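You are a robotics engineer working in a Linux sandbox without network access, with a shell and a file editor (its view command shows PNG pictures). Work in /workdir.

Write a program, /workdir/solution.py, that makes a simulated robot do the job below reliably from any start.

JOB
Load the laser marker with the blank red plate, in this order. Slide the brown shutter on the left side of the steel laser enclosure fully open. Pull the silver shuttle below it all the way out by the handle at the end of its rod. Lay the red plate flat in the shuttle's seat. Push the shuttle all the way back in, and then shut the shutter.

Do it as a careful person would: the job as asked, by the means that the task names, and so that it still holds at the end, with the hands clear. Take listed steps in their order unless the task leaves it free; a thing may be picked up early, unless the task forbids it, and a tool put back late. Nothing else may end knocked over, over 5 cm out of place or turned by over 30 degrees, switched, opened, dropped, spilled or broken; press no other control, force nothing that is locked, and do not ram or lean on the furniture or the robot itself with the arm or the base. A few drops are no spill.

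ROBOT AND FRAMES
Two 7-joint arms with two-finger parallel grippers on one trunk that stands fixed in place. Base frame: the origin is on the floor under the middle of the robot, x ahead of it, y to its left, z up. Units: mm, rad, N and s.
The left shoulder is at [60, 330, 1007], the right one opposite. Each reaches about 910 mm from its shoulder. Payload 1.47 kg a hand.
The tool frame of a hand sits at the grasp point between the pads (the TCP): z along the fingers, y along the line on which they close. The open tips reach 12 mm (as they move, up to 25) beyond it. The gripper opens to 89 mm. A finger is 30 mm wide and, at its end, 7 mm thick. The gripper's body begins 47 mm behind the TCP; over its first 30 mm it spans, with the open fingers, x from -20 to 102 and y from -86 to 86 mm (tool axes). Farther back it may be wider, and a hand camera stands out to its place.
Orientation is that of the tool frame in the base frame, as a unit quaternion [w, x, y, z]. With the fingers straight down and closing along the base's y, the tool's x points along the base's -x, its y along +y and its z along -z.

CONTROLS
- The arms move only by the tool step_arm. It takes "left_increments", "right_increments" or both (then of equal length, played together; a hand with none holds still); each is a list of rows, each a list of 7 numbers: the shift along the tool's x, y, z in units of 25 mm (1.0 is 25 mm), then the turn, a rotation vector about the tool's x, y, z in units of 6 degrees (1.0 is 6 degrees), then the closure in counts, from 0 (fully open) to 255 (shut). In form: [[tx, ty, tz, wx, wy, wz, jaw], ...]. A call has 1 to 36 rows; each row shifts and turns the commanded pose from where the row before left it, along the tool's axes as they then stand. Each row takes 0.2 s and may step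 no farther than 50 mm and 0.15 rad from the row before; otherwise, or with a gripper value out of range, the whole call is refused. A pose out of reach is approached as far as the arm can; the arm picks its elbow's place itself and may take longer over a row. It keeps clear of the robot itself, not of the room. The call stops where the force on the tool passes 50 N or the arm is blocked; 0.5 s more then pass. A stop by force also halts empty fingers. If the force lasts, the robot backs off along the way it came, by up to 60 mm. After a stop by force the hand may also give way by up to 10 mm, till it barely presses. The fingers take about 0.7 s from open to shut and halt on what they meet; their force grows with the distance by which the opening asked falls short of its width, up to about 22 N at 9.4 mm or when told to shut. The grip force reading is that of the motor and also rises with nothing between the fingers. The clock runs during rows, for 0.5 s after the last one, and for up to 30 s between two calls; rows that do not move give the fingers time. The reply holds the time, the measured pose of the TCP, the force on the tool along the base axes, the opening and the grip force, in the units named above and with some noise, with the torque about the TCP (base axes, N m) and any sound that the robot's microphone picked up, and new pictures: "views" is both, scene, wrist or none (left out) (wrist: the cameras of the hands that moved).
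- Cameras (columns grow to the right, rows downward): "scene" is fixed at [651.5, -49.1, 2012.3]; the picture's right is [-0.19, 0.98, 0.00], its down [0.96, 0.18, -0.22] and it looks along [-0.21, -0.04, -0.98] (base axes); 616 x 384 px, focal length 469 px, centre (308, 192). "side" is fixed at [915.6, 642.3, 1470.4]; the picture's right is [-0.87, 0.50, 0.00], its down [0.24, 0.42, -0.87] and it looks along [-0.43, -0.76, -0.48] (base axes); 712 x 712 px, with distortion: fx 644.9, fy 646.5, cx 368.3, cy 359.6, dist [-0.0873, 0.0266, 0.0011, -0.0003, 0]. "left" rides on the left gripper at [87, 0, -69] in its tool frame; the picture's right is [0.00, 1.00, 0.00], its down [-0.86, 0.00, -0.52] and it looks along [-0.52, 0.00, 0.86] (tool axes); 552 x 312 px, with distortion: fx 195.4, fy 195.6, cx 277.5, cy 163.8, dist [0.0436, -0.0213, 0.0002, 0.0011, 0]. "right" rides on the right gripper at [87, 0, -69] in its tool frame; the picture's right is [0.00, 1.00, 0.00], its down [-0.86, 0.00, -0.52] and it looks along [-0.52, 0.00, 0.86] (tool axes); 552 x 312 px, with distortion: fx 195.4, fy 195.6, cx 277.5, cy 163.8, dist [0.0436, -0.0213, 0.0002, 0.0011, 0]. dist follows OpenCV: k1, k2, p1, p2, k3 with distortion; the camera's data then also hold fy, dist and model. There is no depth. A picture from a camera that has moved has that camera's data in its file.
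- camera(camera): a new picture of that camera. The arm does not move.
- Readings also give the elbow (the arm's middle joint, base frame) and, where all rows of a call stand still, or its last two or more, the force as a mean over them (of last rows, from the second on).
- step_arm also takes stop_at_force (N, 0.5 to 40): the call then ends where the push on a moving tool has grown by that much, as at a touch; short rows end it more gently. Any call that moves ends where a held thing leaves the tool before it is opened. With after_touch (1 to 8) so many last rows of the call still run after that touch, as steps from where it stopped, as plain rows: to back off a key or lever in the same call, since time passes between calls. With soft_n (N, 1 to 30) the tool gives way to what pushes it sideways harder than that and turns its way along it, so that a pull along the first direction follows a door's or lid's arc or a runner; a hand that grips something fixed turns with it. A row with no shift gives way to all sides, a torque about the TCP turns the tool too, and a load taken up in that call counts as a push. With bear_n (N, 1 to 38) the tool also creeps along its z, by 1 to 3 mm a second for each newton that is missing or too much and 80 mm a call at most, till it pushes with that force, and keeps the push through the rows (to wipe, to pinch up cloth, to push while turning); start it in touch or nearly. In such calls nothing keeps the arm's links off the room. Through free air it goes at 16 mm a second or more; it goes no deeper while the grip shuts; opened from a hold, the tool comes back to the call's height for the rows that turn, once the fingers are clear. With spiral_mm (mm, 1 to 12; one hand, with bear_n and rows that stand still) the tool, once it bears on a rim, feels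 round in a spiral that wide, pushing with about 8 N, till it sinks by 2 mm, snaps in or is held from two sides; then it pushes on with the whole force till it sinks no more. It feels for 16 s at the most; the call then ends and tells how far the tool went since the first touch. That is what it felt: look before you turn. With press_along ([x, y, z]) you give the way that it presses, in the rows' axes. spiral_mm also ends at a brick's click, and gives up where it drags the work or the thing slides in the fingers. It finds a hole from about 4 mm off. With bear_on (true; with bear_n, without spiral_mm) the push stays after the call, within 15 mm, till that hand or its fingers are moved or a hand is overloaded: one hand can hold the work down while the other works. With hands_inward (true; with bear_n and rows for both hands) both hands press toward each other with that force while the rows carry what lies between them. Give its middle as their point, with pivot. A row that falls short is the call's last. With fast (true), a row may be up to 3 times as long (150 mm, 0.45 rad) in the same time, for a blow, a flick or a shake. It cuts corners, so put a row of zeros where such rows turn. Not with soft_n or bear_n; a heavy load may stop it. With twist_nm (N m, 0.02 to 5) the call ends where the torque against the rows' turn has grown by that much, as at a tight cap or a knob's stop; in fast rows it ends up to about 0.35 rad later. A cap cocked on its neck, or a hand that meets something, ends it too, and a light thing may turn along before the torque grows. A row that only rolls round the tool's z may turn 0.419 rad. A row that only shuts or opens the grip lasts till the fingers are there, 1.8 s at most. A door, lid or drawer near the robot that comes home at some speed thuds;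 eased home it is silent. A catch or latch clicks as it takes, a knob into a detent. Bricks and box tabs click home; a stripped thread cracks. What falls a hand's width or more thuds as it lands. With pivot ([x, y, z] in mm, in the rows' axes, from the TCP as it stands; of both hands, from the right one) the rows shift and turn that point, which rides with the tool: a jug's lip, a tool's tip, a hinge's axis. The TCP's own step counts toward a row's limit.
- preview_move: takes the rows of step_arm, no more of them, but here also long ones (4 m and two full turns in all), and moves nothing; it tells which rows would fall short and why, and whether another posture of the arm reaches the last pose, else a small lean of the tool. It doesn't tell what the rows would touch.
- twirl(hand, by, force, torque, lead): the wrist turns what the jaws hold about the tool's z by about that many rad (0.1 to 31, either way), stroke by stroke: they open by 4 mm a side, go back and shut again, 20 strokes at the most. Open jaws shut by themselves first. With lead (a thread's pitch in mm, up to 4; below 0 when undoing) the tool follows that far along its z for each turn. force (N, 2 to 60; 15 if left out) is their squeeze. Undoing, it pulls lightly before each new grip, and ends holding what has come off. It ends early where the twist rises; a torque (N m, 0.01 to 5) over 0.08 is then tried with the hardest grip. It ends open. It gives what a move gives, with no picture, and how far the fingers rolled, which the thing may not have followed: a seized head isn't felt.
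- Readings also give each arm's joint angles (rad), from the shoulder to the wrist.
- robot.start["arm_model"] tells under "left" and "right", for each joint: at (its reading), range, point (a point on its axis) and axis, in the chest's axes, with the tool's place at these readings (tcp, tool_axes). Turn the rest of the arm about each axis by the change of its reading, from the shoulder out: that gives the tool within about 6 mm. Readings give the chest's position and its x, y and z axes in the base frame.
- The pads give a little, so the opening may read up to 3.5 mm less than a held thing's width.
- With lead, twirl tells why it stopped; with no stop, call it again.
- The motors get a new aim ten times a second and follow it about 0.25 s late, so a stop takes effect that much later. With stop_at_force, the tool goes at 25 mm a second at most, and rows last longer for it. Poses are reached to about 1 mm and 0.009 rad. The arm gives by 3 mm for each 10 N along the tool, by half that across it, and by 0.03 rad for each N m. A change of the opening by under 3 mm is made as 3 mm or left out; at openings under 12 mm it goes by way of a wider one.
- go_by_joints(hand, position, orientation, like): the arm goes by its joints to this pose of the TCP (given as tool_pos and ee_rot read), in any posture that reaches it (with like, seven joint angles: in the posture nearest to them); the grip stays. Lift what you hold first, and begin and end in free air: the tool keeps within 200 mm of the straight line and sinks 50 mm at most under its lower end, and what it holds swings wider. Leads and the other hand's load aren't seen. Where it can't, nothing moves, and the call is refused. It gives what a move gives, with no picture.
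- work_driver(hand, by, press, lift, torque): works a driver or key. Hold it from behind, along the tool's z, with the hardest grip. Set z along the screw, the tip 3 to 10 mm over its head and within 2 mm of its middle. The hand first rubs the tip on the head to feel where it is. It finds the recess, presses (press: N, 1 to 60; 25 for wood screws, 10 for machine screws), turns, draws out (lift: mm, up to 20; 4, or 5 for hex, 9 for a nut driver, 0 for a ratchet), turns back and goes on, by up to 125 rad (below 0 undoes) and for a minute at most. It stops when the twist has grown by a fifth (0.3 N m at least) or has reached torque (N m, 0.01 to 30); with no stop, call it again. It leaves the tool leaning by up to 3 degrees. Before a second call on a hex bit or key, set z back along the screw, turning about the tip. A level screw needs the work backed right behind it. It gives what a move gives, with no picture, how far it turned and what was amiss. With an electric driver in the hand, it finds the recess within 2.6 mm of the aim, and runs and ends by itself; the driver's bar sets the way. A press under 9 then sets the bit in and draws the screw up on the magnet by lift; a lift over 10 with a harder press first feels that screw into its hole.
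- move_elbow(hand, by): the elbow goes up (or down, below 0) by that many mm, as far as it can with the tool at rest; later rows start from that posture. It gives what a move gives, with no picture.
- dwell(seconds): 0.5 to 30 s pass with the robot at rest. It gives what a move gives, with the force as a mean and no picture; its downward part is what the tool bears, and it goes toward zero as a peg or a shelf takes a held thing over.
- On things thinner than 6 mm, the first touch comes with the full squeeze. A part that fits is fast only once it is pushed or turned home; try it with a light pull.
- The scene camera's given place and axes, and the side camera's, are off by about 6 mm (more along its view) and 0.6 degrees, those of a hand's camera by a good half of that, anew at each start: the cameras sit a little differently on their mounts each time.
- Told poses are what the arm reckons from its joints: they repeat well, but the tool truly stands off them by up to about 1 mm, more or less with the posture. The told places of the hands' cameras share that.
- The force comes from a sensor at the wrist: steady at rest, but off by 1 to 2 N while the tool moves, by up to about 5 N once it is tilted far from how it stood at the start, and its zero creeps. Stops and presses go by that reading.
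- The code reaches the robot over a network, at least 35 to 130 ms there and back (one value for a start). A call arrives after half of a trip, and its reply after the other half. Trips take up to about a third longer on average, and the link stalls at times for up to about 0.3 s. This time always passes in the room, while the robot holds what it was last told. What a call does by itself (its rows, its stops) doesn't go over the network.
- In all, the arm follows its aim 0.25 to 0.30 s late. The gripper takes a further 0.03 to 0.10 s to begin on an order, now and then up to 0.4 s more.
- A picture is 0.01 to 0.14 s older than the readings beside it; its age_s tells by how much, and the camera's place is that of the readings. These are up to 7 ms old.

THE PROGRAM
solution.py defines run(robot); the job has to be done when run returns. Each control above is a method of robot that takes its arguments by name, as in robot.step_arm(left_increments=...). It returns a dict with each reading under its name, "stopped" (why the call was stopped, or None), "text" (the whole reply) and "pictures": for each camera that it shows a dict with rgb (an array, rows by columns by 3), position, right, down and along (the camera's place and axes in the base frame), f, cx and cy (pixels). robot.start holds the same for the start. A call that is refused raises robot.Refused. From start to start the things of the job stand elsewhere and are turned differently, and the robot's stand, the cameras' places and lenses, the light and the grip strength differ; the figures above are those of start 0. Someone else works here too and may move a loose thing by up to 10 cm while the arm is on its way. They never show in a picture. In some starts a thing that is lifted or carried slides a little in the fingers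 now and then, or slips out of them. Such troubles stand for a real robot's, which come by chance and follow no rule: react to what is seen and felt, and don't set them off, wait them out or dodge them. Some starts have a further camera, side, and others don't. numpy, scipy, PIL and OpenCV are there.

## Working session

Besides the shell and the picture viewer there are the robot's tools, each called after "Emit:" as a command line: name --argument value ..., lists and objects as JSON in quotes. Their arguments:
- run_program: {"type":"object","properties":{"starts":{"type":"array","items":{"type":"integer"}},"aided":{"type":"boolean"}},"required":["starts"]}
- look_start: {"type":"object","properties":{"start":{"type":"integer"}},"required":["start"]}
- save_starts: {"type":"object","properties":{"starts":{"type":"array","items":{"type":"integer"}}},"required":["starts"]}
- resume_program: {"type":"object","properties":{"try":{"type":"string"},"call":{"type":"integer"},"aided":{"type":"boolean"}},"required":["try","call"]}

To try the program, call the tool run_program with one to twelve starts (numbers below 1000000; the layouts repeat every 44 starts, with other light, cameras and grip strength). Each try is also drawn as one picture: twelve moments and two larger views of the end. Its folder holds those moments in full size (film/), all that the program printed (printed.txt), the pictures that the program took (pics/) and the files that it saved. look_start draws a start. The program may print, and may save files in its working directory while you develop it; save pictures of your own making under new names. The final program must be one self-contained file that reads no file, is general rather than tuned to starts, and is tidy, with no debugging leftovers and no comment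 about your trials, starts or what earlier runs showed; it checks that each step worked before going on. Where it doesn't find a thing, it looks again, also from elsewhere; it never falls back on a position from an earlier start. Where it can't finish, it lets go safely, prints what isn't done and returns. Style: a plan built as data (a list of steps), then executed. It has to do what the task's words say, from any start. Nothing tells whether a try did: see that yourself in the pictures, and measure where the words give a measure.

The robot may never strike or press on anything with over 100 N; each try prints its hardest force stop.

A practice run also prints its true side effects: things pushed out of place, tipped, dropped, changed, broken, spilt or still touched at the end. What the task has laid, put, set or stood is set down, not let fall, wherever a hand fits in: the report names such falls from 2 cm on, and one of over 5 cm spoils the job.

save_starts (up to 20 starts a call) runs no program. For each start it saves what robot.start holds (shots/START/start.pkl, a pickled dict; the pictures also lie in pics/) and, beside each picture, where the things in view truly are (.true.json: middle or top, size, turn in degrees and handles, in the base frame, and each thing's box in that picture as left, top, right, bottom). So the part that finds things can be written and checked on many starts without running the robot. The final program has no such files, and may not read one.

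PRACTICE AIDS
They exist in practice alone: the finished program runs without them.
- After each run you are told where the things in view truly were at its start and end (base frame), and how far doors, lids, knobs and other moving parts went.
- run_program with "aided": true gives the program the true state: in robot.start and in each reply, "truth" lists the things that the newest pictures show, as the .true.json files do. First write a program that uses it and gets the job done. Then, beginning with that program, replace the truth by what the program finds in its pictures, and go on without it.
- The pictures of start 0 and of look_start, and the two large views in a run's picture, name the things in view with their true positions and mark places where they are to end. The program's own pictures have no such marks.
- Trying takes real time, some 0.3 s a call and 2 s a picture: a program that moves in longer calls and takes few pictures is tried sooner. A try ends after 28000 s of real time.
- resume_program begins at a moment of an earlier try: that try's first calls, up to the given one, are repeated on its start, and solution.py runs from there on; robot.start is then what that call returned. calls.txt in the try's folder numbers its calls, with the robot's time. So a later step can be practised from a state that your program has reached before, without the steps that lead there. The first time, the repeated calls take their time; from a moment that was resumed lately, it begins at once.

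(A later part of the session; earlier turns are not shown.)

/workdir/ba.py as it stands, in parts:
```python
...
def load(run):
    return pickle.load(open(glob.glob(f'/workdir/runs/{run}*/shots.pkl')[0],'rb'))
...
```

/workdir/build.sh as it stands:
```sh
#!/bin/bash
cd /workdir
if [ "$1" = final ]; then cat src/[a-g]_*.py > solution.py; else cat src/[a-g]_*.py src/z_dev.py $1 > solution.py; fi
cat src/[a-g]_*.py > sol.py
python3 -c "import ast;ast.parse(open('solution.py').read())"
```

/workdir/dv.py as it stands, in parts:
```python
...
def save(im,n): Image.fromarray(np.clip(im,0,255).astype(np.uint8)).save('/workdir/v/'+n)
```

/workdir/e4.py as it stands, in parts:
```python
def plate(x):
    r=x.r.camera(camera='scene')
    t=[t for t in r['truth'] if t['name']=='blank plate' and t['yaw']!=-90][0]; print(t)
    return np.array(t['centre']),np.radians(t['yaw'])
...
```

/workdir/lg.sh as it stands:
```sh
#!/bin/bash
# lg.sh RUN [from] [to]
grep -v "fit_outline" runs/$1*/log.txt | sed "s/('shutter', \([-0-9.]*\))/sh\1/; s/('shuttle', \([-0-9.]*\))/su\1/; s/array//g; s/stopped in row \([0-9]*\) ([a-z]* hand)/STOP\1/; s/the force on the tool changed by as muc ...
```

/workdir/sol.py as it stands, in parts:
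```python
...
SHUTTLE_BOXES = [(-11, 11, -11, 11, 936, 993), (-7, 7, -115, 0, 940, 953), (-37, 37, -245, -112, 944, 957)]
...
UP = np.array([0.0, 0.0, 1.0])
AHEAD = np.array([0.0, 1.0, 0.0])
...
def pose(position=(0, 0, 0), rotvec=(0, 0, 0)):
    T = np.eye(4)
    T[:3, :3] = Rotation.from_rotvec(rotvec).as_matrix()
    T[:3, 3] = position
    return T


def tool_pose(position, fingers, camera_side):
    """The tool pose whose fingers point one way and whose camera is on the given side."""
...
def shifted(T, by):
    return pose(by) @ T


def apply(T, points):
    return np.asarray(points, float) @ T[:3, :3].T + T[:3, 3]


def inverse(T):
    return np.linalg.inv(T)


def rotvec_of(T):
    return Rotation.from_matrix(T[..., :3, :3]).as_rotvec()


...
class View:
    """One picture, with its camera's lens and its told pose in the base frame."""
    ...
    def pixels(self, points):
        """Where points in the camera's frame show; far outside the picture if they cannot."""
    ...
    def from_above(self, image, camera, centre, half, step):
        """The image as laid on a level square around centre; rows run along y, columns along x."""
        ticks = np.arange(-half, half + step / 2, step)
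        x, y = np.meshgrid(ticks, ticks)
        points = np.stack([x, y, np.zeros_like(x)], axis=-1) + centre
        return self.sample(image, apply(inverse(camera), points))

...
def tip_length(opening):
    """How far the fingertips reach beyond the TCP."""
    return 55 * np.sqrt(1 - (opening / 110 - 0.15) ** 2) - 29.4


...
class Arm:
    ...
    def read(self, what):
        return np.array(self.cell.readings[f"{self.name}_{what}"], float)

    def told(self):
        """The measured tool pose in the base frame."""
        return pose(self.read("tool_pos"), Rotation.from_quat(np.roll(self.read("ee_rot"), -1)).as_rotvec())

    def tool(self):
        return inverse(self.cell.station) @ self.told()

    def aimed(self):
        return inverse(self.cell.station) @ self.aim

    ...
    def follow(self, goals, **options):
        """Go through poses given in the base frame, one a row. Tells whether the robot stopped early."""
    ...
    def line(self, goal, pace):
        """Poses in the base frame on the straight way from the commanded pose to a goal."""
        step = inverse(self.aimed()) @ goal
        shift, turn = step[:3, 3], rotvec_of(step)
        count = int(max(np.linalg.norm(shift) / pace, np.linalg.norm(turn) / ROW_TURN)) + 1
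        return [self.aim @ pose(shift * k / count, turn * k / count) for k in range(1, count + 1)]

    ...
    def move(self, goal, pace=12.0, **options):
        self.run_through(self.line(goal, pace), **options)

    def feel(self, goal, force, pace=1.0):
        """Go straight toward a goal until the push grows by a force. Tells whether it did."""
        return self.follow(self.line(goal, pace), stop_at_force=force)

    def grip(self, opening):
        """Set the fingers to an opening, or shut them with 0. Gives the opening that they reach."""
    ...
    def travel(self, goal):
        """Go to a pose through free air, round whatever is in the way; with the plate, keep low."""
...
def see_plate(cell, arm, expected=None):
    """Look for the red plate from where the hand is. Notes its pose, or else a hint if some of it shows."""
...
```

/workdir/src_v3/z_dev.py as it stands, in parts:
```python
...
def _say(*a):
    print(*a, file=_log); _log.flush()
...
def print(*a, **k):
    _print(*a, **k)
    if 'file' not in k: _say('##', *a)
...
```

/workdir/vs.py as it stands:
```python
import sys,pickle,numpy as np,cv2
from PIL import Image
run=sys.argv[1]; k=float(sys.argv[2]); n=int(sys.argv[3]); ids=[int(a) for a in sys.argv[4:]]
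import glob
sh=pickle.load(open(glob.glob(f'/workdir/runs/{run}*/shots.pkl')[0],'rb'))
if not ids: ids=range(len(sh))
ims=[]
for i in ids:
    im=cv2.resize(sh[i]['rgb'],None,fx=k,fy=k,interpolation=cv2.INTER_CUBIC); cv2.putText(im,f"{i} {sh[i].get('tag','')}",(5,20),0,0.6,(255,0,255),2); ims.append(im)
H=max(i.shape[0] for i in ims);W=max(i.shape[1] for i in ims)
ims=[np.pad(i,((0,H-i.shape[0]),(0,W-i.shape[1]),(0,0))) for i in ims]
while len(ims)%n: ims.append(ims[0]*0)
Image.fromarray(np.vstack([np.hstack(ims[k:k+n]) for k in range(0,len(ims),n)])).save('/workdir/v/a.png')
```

```bash
cd /workdir && W=200 ./lg.sh 017 | sed 's/q \[[^]]*\]//'
```

```text
128.0 r grip<view_seat<experiment 2 [ -0.1 11.5 1029.9]  F [0.3 0.5 0.2] w 66.7 room 16/66 
129.8 r move<view_seat<experiment 3 [ -0.3 11.7 1000.2]  F [0.1 0.6 0.2] w 66.7 room 18/45 
 pic 0 right view_seat<experiment [sh99.4, su150.0, ([0.9, -11.5, 957.0], 90.0, 2)]
 fit_plate (([ 1.2, -11.9, 958.4]), ([ 1.7, 0.3, 90.1])) 
131.4 r grip<experiment 2 [ -0.2 11.6 1000. ]  F [0.1 0.1 0.1] w 30.7 room 18/46 
132.9 r move<experiment 4 [ -0.2 -5.4 990.6]  F [0.4 0.5 0.3] w 30.7 room 7/30 
135.7 r feel<experiment 13 [ 0. -4.7 983.8]  F [0.3 0.4 0.7] w 30.7 room 1/24 STOP11: 
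137.5 r experiment 6 [ 0.3 4.4 983.7]  F [ 0.6 -1.2 4.3] w 30.7 room 1/27 
138.6 r move<experiment 2 [ -0.1 4.9 992.4]  F [0.4 1.3 0.1] w 30.7 room 9/35 
139.8 r grip<view_seat<experiment 2 [ 0. 5. 992.6]  F [ 0.5 1.2 -0.2] w 66.7 room 14/35 
140.8 r move<view_seat<experiment 1 [ -0.5 13.3 997.6]  F [ 0.2 0.5 -0.1] w 66.7 room 18/44 
 pic 1 right view_seat<experiment [sh99.4, su150.0, ([0.9, -2.5, 957.0], 90.0, 2)]
 fit_plate (([ 1.2, -3.1, 958.5]), ([ 1.5, 0.5, 90.1])) 
142.5 r grip<experiment 2 [ -0.4 13.3 996.5]  F [ 0.1 0.7 -0.1] w 30.7 room 14/44 
143.9 r move<experiment 4 [ -0.7 -3.9 986.2]  F [0.3 0.4 0.2] w 30.7 room 3/26 
145.9 r feel<experiment 13 [ -0.8 -3.6 983.8]  F [0.4 0.4 1. ] w 30.7 room 1/24 STOP7: 
147.4 r experiment 4 [ 0.6 -9.7 983.1]  F [-0.21 3. 7.5 ] w 30.7 room 1/20 
148.3 r move<experiment 1 [ -0.6 -12. 989.2]  F [ 0.2 0.5 -0.1] w 30.7 room 6/26 
149.7 r grip<view_seat<experiment 2 [ -0.7 -12.1 989.7]  F [0.3 0.6 0.2] w 66.7 room 5/26 
151.3 r move<view_seat<experiment 2 [ -0.9 10.5 993.2]  F [ 0.4 0.3 -0.1] w 66.7 room 15/39 
 pic 2 right view_seat<experiment [sh99.4, su149.8, ([1.9, -8.5, 957.0], 90.0, 2)]
 fit_plate (([ 2.5, -8.9, 958.6]), ([ 1.9, 0.4, 89.9])) 
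153.1 r grip<experiment 2 [ -1.1 10.3 993.5]  F [0.5 0.5 0.5] w 0.0 room 12/41 
154.5 r move<experiment 4 [ -0.9 -7.5 984.1]  F [0.4 0.8 0.3] w 0.0 room 0/24 
156.1 r feel<experiment 13 [ -1. -7.1 983.1]  F [0.1 0.6 0.6] w 0.0 room 0/24 STOP5: 
157.7 r experiment 5 [ -0.9 -14. 982.9]  F [0.89 1.9 4.3 ] w 0.0 room -0/20 
158.8 r move<experiment 2 [ -0.4 -15. 992. ]  F [-0. 0.7 0.1] w 0.0 room 2/29 
160.5 r grip<view_seat<experiment 2 [ -0.7 -14.9 992. ]  F [-0. 0.5 0.1] w 66.1 room 2/29 
162.2 r move<view_seat<experiment 3 [ -0.2 11.5 997.4]  F [0.8 0.5 0. ] w 66.1 room 18/44 
 pic 3 right view_seat<experiment [sh99.4, su149.8, ([2.0, -15.5, 957.0], 90.0, 1)]
 fit_plate (([ 2.4, -15.6, 958.5]), ([ 1.8, 0.5, 90. ])) 
```

```bash
cd /workdir && grep -n "" runs/015_start21/calls.txt | awk '$2>138 && $2<146' | cut -c1-100; cat > y2.py <<'E'
def experiment(cell):
    arm = cell.worker
    cell.plate = pose([-40, 42, 908], UP * np.pi / 2)
    def look():
        arm.grip(66)
        arm.travel(tool_pose((-45, 95, 1010), -UP, AHEAD))
        see_plate(cell, arm)
    for opening, force, way in ((0, 4, (0, 40, 0)), (0, 8, (0, 40, 0)), (0, 2, (0, 30, 0))):
        arm.grip(opening)
        goal = tool_pose((cell.plate[0, 3], cell.plate[1, 3] + 30, 908 + tip_length(opening)), -UP, AHEAD)
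        arm.travel(shifted(goal, UP * 30 + AHEAD * 10))
        arm.move(shifted(goal, UP * 8), pace=6)
        arm.feel(shifted(goal, -UP * 10), 2)
        start = arm.aimed()
        arm.follow(arm.line(shifted(start, way), 3), bear_n=force, press_along=(-start[2, :3]).tolist())
        arm.aim = arm.told()
        arm.move(shifted(arm.aimed(), 25 * UP))
        p = cell.plate
        look()
        if cell.plate is None: cell.plate = p
E
c=$(awk '$2==140.3{print $1}' runs/015_start21/calls.txt); echo $c; python3 mkres.py 015_start21 $c y2.py && ./build.sh xres.py && echo ok
```

```text
72:72 138.7 s step_arm
73:73 140.3 s step_arm
74:74 141.6 s step_arm
75:75 141.6 s camera
76:76 143.6 s step_arm
77:77 145.0 s step_arm
73
ok
```

Emit:
resume_program --try "015_start21" --call 73 --aided true

```text
start 21: the program crashed; ended at 152 s after 6 calls; force stops 0; side effects: shuttle is still touched; picture: runs/018_start21/film.png
truly, at the start (base frame, mm): laser shutter middle [714.0, -381.0, 999.0], slid to -0.0 (shut 0.0, open 100.0); marking shuttle middle [711.0, -434.0, 948.0], slid to 0.0 (shut 0.0, open 150.0); blank plate middle [619.0, -46.0, 901.0], turned -113.0 degrees; blank plate middle [639.0, 140.0, 901.0], turned -90.0 degrees
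truly, at the end (base frame, mm): laser shutter middle [714.0, -381.0, 1098.0], slid to 99.4 (shut 0.0, open 100.0); marking shuttle middle [711.0, -284.0, 948.0], slid to 150.0 (shut 0.0, open 150.0); blank plate middle [672.0, -229.0, 908.0], turned -87.0 degrees; shuttle seat top [711.0, -320.0, 954.0], turned -90.0 degrees; blank plate middle [639.0, 140.0, 901.0], turned -90.0 degrees; electric screwdriver middle [975.0, -69.0, 1102.0], turned -90.0 degrees
truly, parts that move: laser shutter slides from 0 (shut) to 100 (open) mm: -0 at the start, -0 to 100 on the way, 99.4 at the end; marking shuttle slides from 0 (shut) to 150 (open) mm: 0 at the start, 0 to 150 on the way, 150 at the end
Traceback (most recent call last):
  File "solution.py", line 1512, in run
    try: _run(robot)
         ~~~~^^^^^^^
  File "solution.py", line 1537, in _run
    experiment(_restore(robot))
    ~~~~~~~~~~^^^^^^^^^^^^^^^^^
  File "solution.py", line 1554, in experiment
    arm.move(shifted(arm.aimed(), 25 * UP))
    ~~~~~~~~^^^^^^^^^^^^^^^^^^^^^^^^^^^^^^^
  File "solution.py", line 630, in move
    self.run_through(self.line(goal, pace), **options)
    ~~~~~~~~~~~~~~~~^^^^^^^^^^^^^^^^^^^^^^^^^^^^^^^^^^
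  File "solution.py", line 627, in run_through
    raise Failure(f"the {self.name} arm fell short of its goal")
<run_path>.Failure: the right arm fell short of its goal
```

```bash
cd /workdir && W=200 ./lg.sh 018 | sed 's/q \[[^]]*\]//' | grep -v "traverse\|untwist"
```

```text
142.2 r grip<experiment 2 [-36.6 87. 996.7]  F [-0.2 -0.2 -0.3] w 0.0 room 30/95 
145.1 r move<experiment 5 [-38.8 71.8 940.6]  F [ 0. -0.1 -0.3] w 0.0 room 6/62 
147.6 r feel<experiment 19 [-38.8 72.4 934.9]  F [ 0. -0.3 0.9] w 0.0 room 4/61 STOP10: 
151.1 r experiment 14 [-38.9 110.2 931. ]  F [-2.49 -4.71 3.4 ] w 0.0 room 2/91 
152.3 r move<experiment 3 [-42. 109.7 936.4]  F [ 7.9 -2.48 -20.5 ] w 0.0 room 6/97 
```

View /workdir/runs/018_start21/film.png

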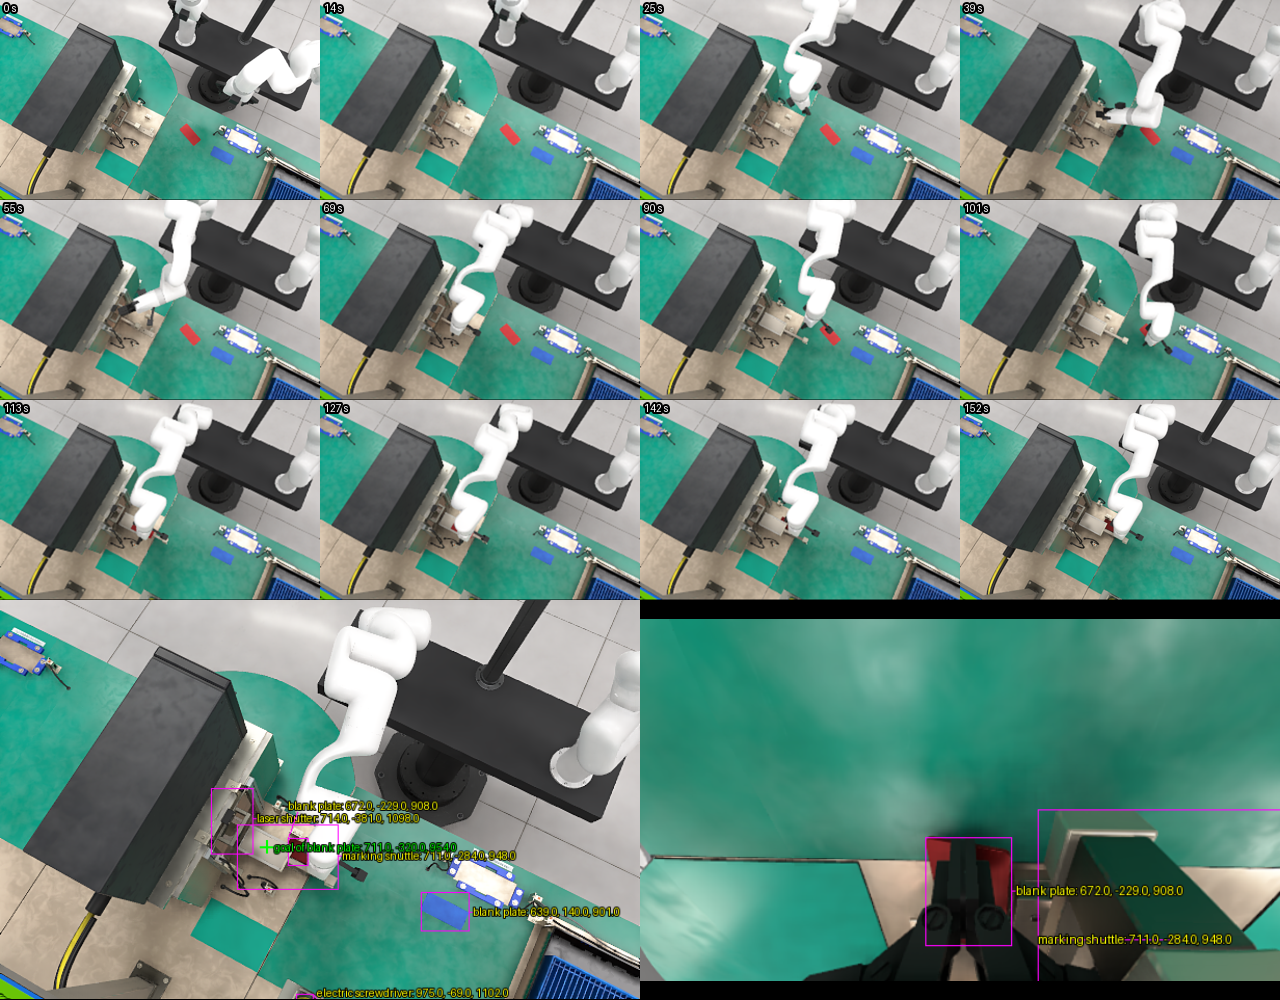

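```bash
cd /workdir && cat > y2.py <<'E'
def experiment(cell):
    arm = cell.worker
    def contact():
        R = inverse(cell.station)[:3, :3]
        F, M = R @ arm.read('force'), R @ arm.read('moment') * 1000
        _say('   CONTACT F', F, 'M', M, 'nearest point', np.cross(F, M) / (F @ F) + arm.tool()[:3, 3], 'tilt', np.degrees(rotvec_of(inverse(arm.aimed()) @ arm.tool())))
    arm.grip(0)
    goal = tool_pose((-40, 72, 908 + tip_length(0)), -UP, AHEAD)
    arm.move(shifted(goal, UP * 8), pace=10)
    arm.feel(shifted(goal, -UP * 10), 2)
    contact()
    for k in range(2):
        start = arm.aimed()
        arm.follow(arm.line(shifted(start, [0, 20, 0]), 3), bear_n=4, press_along=(-start[2, :3]).tolist())
        arm.aim = arm.told()
        contact()
    for k in range(4):
        arm.follow(arm.line(shifted(arm.aimed(), 5 * UP), 3) + [shifted(arm.aim, 5 * UP)] * 2)
        contact()
    for c in ('right', 'scene'):
        cell.look(c)
    try: cell.look('side')
    except Exception: pass
E
python3 mkres.py 015_start21 73 y2.py && ./build.sh xres.py && echo ok
```

```text
ok
```

Emit:
resume_program --try "015_start21" --call 73 --aided true

```text
start 21: the program ran to its end; ended at 156 s after 12 calls; force stops 0; side effects: shuttle is still touched; picture: runs/019_start21/film.png
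truly, at the start (base frame, mm): laser shutter middle [714.0, -381.0, 999.0], slid to -0.0 (shut 0.0, open 100.0); marking shuttle middle [711.0, -434.0, 948.0], slid to 0.0 (shut 0.0, open 150.0); blank plate middle [619.0, -46.0, 901.0], turned -113.0 degrees; blank plate middle [639.0, 140.0, 901.0], turned -90.0 degrees
truly, at the end (base frame, mm): laser shutter middle [714.0, -381.0, 1098.0], slid to 99.4 (shut 0.0, open 100.0); marking shuttle middle [711.0, -284.0, 948.0], slid to 150.0 (shut 0.0, open 150.0); blank plate middle [672.0, -229.0, 908.0], turned -87.0 degrees; shuttle seat top [711.0, -320.0, 954.0], turned -90.0 degrees; blank plate middle [639.0, 140.0, 901.0], turned -90.0 degrees; electric screwdriver middle [975.0, -69.0, 1102.0], turned -90.0 degrees
truly, parts that move: laser shutter slides from 0 (shut) to 100 (open) mm: -0 at the start, -0 to 99.4 on the way, 99.4 at the end; marking shuttle slides from 0 (shut) to 150 (open) mm: 0 at the start, 0 to 150 on the way, 150 at the end
```

```bash
cd /workdir && W=220 ./lg.sh 019 | grep -v "traverse\|untwist"
```

```text
141.9 r grip<experiment 2 [-36.6 87. 996.7] q [ 0.4 0.59 -0.31 1.16 0.17 1.43 -1.46] F [-0.1 -0.2 -0.4] w 0.0 room 30/95 
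143.8 r move<experiment 6 [-40.2 72.6 940.7] q [ 0.4 0.56 -0.3 1.37 0.17 1.23 -1.48] F [ 0.2 -0.1 0.2] w 0.0 room 7/63 
146.4 r feel<experiment 19 [-39.9 72.8 934.6] q [ 0.4 0.56 -0.3 1.38 0.17 1.22 -1.48] F [-0.3 -0.3 0.6] w 0.0 room 4/61 STOP10: 
 CONTACT F [-0.3 -0.3 0.6] M [19.98 10.04 10. ] nearest point [-56.67 100.58 940.16] tilt [-0. -0. -0.]
148.4 r experiment 7 [-39.6 92.2 933.6] q [ 0.42 0.58 -0.29 1.36 0.16 1.22 -1.45] F [ 0.5 -1.4 2.8] w 0.0 room 4/77 
 CONTACT F [ 0.5 -1.4 2.8] M [-40.08 39.92 0. ] nearest point [-50.7 81.07 930.02] tilt [-0. 0. -0.]
150.4 r experiment 7 [-40.1 110.2 931. ] q [ 0.44 0.59 -0.28 1.35 0.17 1.22 -1.41] F [-0.69 -4.4 3.9 ] w 0.0 room 4/92 
 CONTACT F [-0.69 -4.4 3.9 ] M [ 90.08 -39.82 -60. ] nearest point [-28.16 119.07 943.09] tilt [ 0. -0. 0.]
151.8 r experiment 4 [-40.9 110.5 931.7] q [ 0.43 0.6 -0.28 1.34 0.17 1.23 -1.42] F [ 0.21 -3.4 -1. ] w 0.0 room 4/91 
 CONTACT F [ 0.21 -3.4 -1. ] M [ 189.88 60.38 -100. ] nearest point [ -9.15 97.11 983.92] tilt [0.49 0.16 0. ]
153.2 r experiment 4 [-41.1 110.5 934.2] q [ 0.43 0.6 -0.28 1.32 0.16 1.25 -1.41] F [-0.09 -4.4 -4.8 ] w 0.0 room 5/93 
 CONTACT F [-0.09 -4.4 -4.8 ] M [ 99.74 130.2 -130. ] nearest point [-12.9 98.97 944.27] tilt [ 0.89 -0.09 0.16]
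154.7 r experiment 4 [-41.6 110. 935.3] q [ 0.43 0.61 -0.28 1.3 0.16 1.28 -1.41] F [ 2.21 -3.8 -9.3 ] w 0.0 room 6/95 
 CONTACT F [ 2.21 -3.8 -9.3 ] M [ -50.82 409.9 -130. ] nearest point [ -0.91 117.22 942.03] tilt [ 1.54 -0.41 0.16]
156.1 r experiment 4 [-42.5 109.8 936.2] q [ 0.43 0.62 -0.28 1.28 0.16 1.3 -1.41] F [ 6.01 -2.59 -14.4 ] w 0.0 room 6/96 
 CONTACT F [ 6.01 -2.59 -14.4 ] M [-261.48 739.48 -150. ] nearest point [ 1.61 128.49 951.25] tilt [ 2.43 -0.82 0.16]
 pic 0 right experiment [sh99.4, su150.0, ([-39.0, 62.0, 908.0], -87.0, 16), ([-72.8, 431.0, 901.0], -90.0, 0)]
 pic 1 scene experiment [sh99.4, su150.0, ([-39.0, 62.0, 908.0], -87.0, 16), ([-72.8, 431.0, 901.0], -90.0, 0)]
 pic 2 side experiment [sh99.4, su150.0, ([-39.0, 62.0, 908.0], -87.0, 16), ([-72.8, 431.0, 901.0], -90.0, 0)]
```

```bash
cd /workdir && python3 - <<'E'
import pickle,numpy as np,cv2,json,glob
from PIL import Image
import sol
out=[]
def crop(s,half=70,k=None,shuttle=None):
    v=sol.View(s); cam=sol.inverse(s['station'])@v.pose@(s['mount'] if s['mount'] is not None else np.eye(4))
    sh=s['shuttle'] if shuttle is None else shuttle
    P=lambda p:v.pixels(sol.apply(sol.inverse(cam),p))
    c=P(np.array([[0,sh,965.]]))[0]; r=int(max(np.linalg.norm(P(np.array([[0,sh+half,965.],[0,sh,965.+half],[half,sh,965.]]))-c,axis=1)))
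    k=300/r
    M=np.array([[k,0,300-k*c[0]],[0,k,300-k*c[1]]])
    im=cv2.warpAffine(s['rgb'],M,(600,600),flags=cv2.INTER_CUBIC)
    import itertools
    for b in sol.SHUTTLE_BOXES[:1]:
        cs=np.array(list(itertools.product(b[0:2],np.add(b[2:4],sh),b[4:6])),float); px=P(cs)@M[:,:2].T+M[:,2]
        for i,j in itertools.combinations(range(8),2):
            if bin(i^j).count('1')==1: cv2.line(im,tuple(px[i].astype(int)),tuple(px[j].astype(int)),(255,0,255),1)
    return im
a=pickle.load(open('runs/015_start21/shots.pkl','rb')); b=pickle.load(open('runs/014_start28/shots.pkl','rb')); c=pickle.load(open('runs/015_start20/shots.pkl','rb'))
ims=[crop(a[23],50),crop(b[1],50),crop(b[2],50),crop(c[13],50),crop(b[20],50),crop(b[0],50)]
Image.fromarray(np.vstack([np.hstack(ims[:3]),np.hstack(ims[3:])])).save('v/a.png')
print([t for t in json.load(open(glob.glob('shots/21/pics/*scene.true.json')[0])) if 'shuttle' in t['name']] if isinstance(json.load(open(glob.glob('shots/21/pics/*scene.true.json')[0])),list) else open(glob.glob('shots/21/pics/*scene.true.json')[0]).read()[:1500])
E
```

```text
{"time_s": 0.0, "things": [{"name": "laser shutter", "centre": [714.0, -381.0, 999.0], "handles": [[722.0, -357.0, 1027.0]], "moves": "slides", "axis": [0.0, 0.0, 1.0], "now": -0.0, "shut_open": [0.0, 100.0], "box": [213, 193, 247, 251]}, {"name": "marking shuttle", "centre": [711.0, -434.0, 948.0], "handles": [[711.0, -291.0, 975.0]], "moves": "slides", "axis": [0.0, 1.0, 0.0], "now": 0.0, "shut_open": [0.0, 150.0], "box": [217, 210, 272, 250]}, {"name": "blank plate", "centre": [619.0, -46.0, 901.0], "size": [110.0, 50.0, 3.0], "yaw": -113.0, "tilt": 0, "foot_top_z": [900.0, 903.0], "box": [346, 238, 387, 281]}, {"name": "blank plate", "centre": [639.0, 140.0, 901.0], "size": [110.0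, 50.0, 3.0], "yaw": -90.0, "tilt": 0, "foot_top_z": [900.0, 903.0], "box": [405, 281, 451, 318]}]}
```

View /workdir/v/a.png

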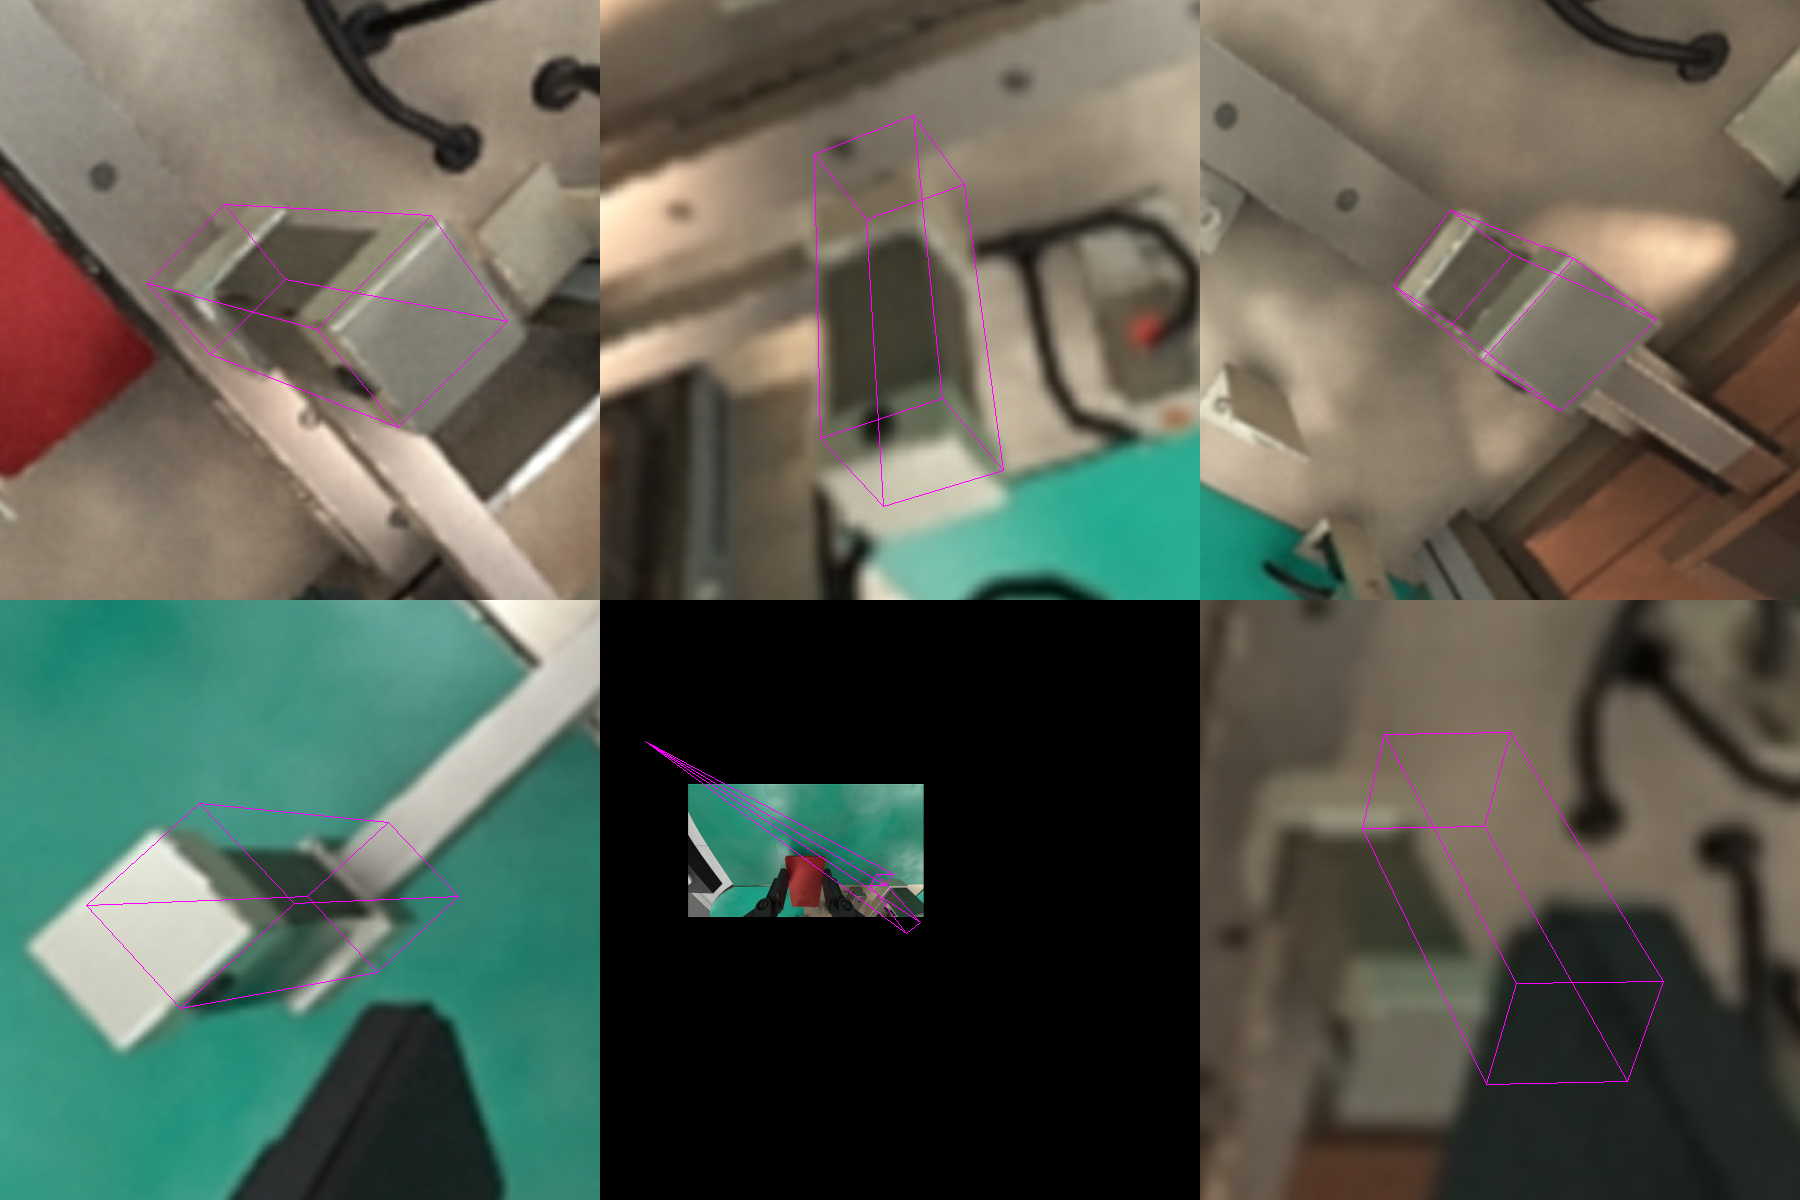

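```bash
cd /workdir && sed -n '/DROP/,/push the shuttle/p' runs/015_start7/log.txt | grep -v "traverse\|untwist\|grip<" | sed "s/array//g; s/q \[[^]]*\]//; s/  */ /g" | cut -c1-200 | head -50; python3 vs.py 015_start7 1.2 2 18 19 20 22
```

```text
## DROP at row 17 of 26 [ 2. 65. 971.]
151.6 r lay_plate<load_plate 2 [ 0.2 87.4 992. ] F [ 0. -0.3 0.5] w 0.0 room 11/93 
## the plate left the fingers
 pic 18 right see_plate<examine<find_plate [('shutter', 99.4), ('shuttle', 150.0), ([0.7, 65.8, 957.0], 91.0, 2), ([-49.2, 430.6, 901.0], -90.0, 0)]
 poses_from_corners [(([ 1.5, 61.2, 36. ]), ([ 7.1, -8.1, -88.7])), (([ 0.7, 66.1, 36.1]), ([ 29.5, 7.2, -88.7]))] cpu 0.0
 fit_outline (([-7.23, 0.39, 3.5 , -0. , 0. , -7.67]), ([0.27])) cpu 0.0
 fit_plate None cpu 0.1
 fit_outline (([-2.41, -2.56, 16.23, 5.82, 3.09, -0.43]), ([1.])) cpu 0.0
 fit_plate (([ 1.2, 65.7, 955. ]), ([ 4.1, -2.2, -89.4])) cpu 0.0
 pick right (-1, 0, 22) (([ 1.2, 65.7, 955. ]), ([ 4.1, -2.2, -89.4])) blue (([-49., 431., 903.]), ([ 0., 0., 90.]))
 pic 19 right see_plate<come_down_on<pick_plate [('shutter', 99.4), ('shuttle', 150.0), ([0.7, 65.8, 957.0], 91.0, 2), ([-49.2, 430.6, 901.0], -90.0, 0)]
 poses_from_corners [(([ 0.5, 53. , 43.7]), ([ 5., 2., -91.]))] cpu 0.0
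 fit_outline (([ 5.58, -0.2 , -0.75, -0. , 0. , -2.01]), ([0.15])) cpu 0.0
 fit_plate None cpu 0.0
 fit_outline (([-8.94, 1.23, 10.56, -2.34, 3.27, 1.68]), ([0.88])) cpu 0.0
 fit_plate None cpu 0.0
 fit_outline (([2.89, 0.28, 1.33, 1.64, 2.35, 0.17]), ([0.88])) cpu 0.0
 fit_plate (([ 1.6, 62.9, 956.6]), ([ 1.7, -0.6, -89.3])) cpu 0.0
159.7 r move<come_down_on<pick_plate 2 [ 2. 84.6 985.3] F [-0.3 -0.3 0.7] w 66.0 room 25/95 
 pic 20 right see_plate<come_down_on<pick_plate [('shutter', 99.4), ('shuttle', 150.0), ([0.7, 65.8, 957.0], 91.0, 2), ([-49.2, 430.6, 901.0], -90.0, 0)]
 poses_from_corners [(([ 1.5, 58.9, 46.8]), ([ 4. , 1.4, -90.1]))] cpu 0.0
 fit_outline (([0., 0., 0., 0., 0., 0.]), ([0.])) cpu 0.0
 fit_plate None cpu 0.0
 fit_outline (([ 2.92, -0.12, 5.54, -1.74, 5.29, 0.12]), ([0.83])) cpu 0.0
 fit_plate None cpu 0.0
 fit_outline (([ 6.32, -0.38, -1.1 , 0.12, 3.06, -0.59]), ([0.83])) cpu 0.0
 fit_plate None cpu 0.0
## the plate is not where it was
 pic 21 left see_plate<examine<find_plate [('shutter', 99.4), ('shuttle', 150.0), ([0.7, 65.8, 957.0], 91.0, 2), ([-49.2, 430.6, 901.0], -90.0, 0)]
 poses_from_corners [(([ 2.4, 66.1, 53.8]), ([ 5.6, -8.1, -91.1])), (([-0. , 66.6, 53.5]), ([ 7.5, 44.6, -91.7]))] cpu 0.0
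 fit_outline (([-16.93, 7.56, 0.93, -0.01, 0.01, 0.39]), ([0.5])) cpu 0.0
 fit_plate None cpu 0.0
 fit_outline (([ 1.25, -3.38, 6.84, 5.81, 3.62, 2.81]), ([1.])) cpu 0.0
 fit_plate (([ 0. , 65.6, 964.1]), ([ 1.7, -2.5, -88.6])) cpu 0.0
 pick right (-1, 0, 22) (([ 0. , 65.6, 964.1]), ([ 1.7, -2.5, -88.6])) blue (([-49., 431., 903.]), ([ 0., 0., 90.]))
 pic 22 right see_plate<come_down_on<pick_plate [('shutter', 99.4), ('shuttle', 150.0), ([0.7, 65.8, 957.0], 91.0, 2), ([-49.2, 430.6, 901.0], -90.0, 0)]
 poses_from_corners [(([ 1.3, 54.7, 43.2]), ([ 5.2, 1.4, -91.2]))] cpu 0.0
 fit_outline (([0., 0., 0., 0., 0., 0.]), ([0.])) cpu 0.0
 fit_plate None cpu 0.0
 fit_outline (([-0.67, 0.96, 9.78, -0.73, 7.46, 2.53]), ([0.83])) cpu 0.0
 fit_plate None cpu 0.0
 fit_outline (([ 8.68, 2.04, -7.85, 2.87, 4.11, 0.15]), ([0.84])) cpu 0.0
 fit_plate None cpu 0.0
## the plate is not where it was
 pic 23 right see_plate<examine<find_plate [('shutter', 99.4), ('shuttle', 150.0), ([0.7, 65.8, 957.0], 91.0, 2)]
 poses_from_corners [(([ 1.5, 54.1, 33.2]), ([-16. , 1.2, -89.6])), (([ 1.6, 62.4, 34.7]), ([ 24.6, -1.4, -89.4]))] cpu 0.0
 fit_outline (([-5.44, -4.85, 0.34, -0. , 0. , 0.97]), ([0.5])) cpu 0.0
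 fit_plate None cpu 0.0
 fit_outline (([-13.19, 0.72, 15.25, -0.49, -10.3 , 0.65]), ([0.94])) cpu 0.0
 fit_plate None cpu 0.0
```

View /workdir/v/a.png

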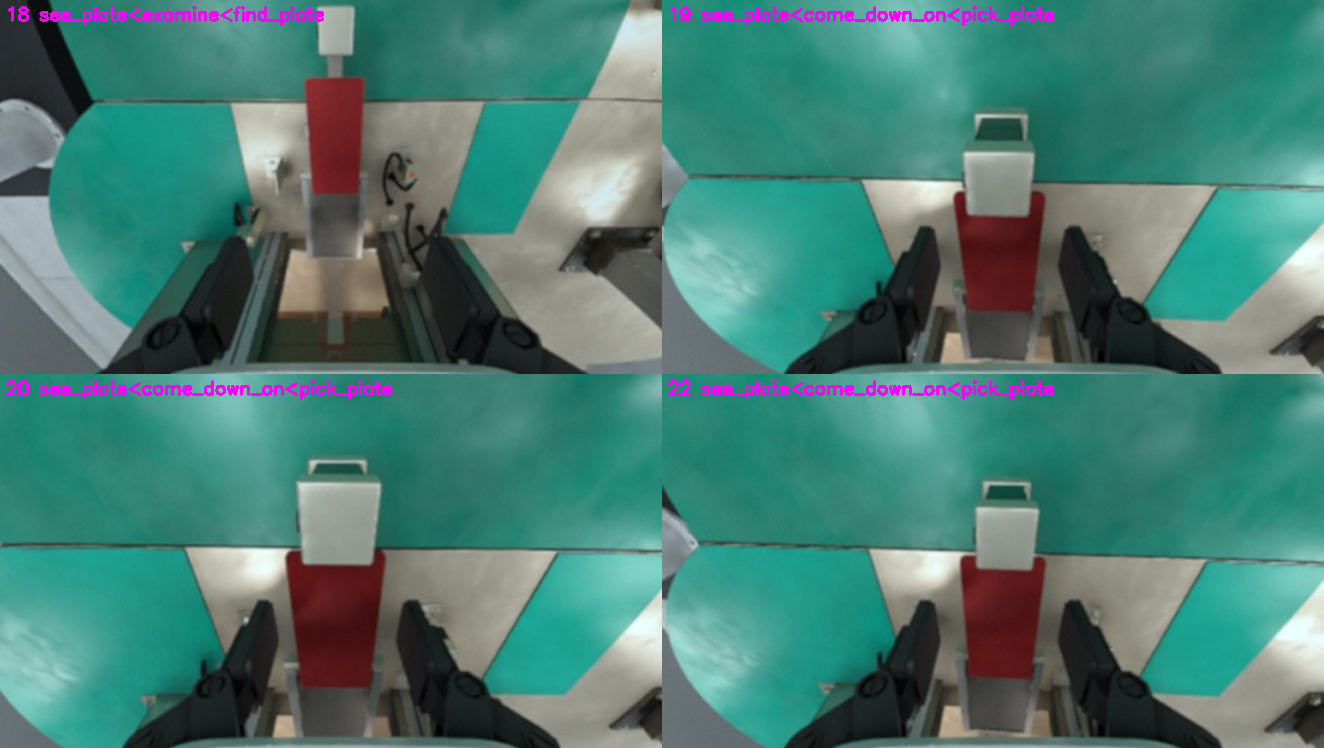

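```bash
cd /workdir && cat > rect.py <<'E'
import pickle,numpy as np,cv2
from PIL import Image
import sol
def rect(s,c,half,n=560,tick=10):
    v=sol.View(s); cam=sol.inverse(s['station'])@v.pose@(s['mount'] if s['mount'] is not None else np.eye(4))
    step=2*half/n
    im=np.stack([np.nan_to_num(v.from_above(np.asarray(s['rgb'],np.float32)[...,k],cam,np.array(c,float),half,step)) for k in range(3)],-1).clip(0,255).astype(np.uint8)[::-1][:n,:n].copy()
    for g in np.arange(-half,half+1,tick):
        p=int((g+half)/step); ov=im.copy(); cv2.line(ov,(p,0),(p,n),(255,255,0),1); cv2.line(ov,(0,p),(n,p),(255,255,0),1); im=cv2.addWeighted(im,0.7,ov,0.3,0)
        cv2.putText(im,'%d'%(c[0]+g),(p+1,12),0,0.38,(255,0,255),1); cv2.putText(im,'%d'%(c[1]-g),(0,p-1),0,0.38,(255,0,255),1)
    cv2.putText(im,'z=%d cam %s'%(c[2],cam[:3,3].round()),(60,n-8),0,0.5,(255,0,255),2)
    return im
def save(ims,k=3): Image.fromarray(np.vstack([np.hstack(ims[i:i+k]) for i in range(0,len(ims),k)])).save('/workdir/v/a.png')
def shots(r): return pickle.load(open(f'/workdir/runs/{r}/shots.pkl','rb'))
E
python3 - <<'E'
from rect import *
a=shots('015_start7'); b=shots('015_start21'); c=shots('015_start20')
save([rect(a[20],(0,150,993),30),rect(b[17],(0,0,993),30),rect(b[23],(0,0,993),30),rect(c[15],(-50,50,902),50),rect(c[15],(-50,20,962),50),rect(b[17],(-50,20,962),50)])
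E
```

```text
(no output)
```

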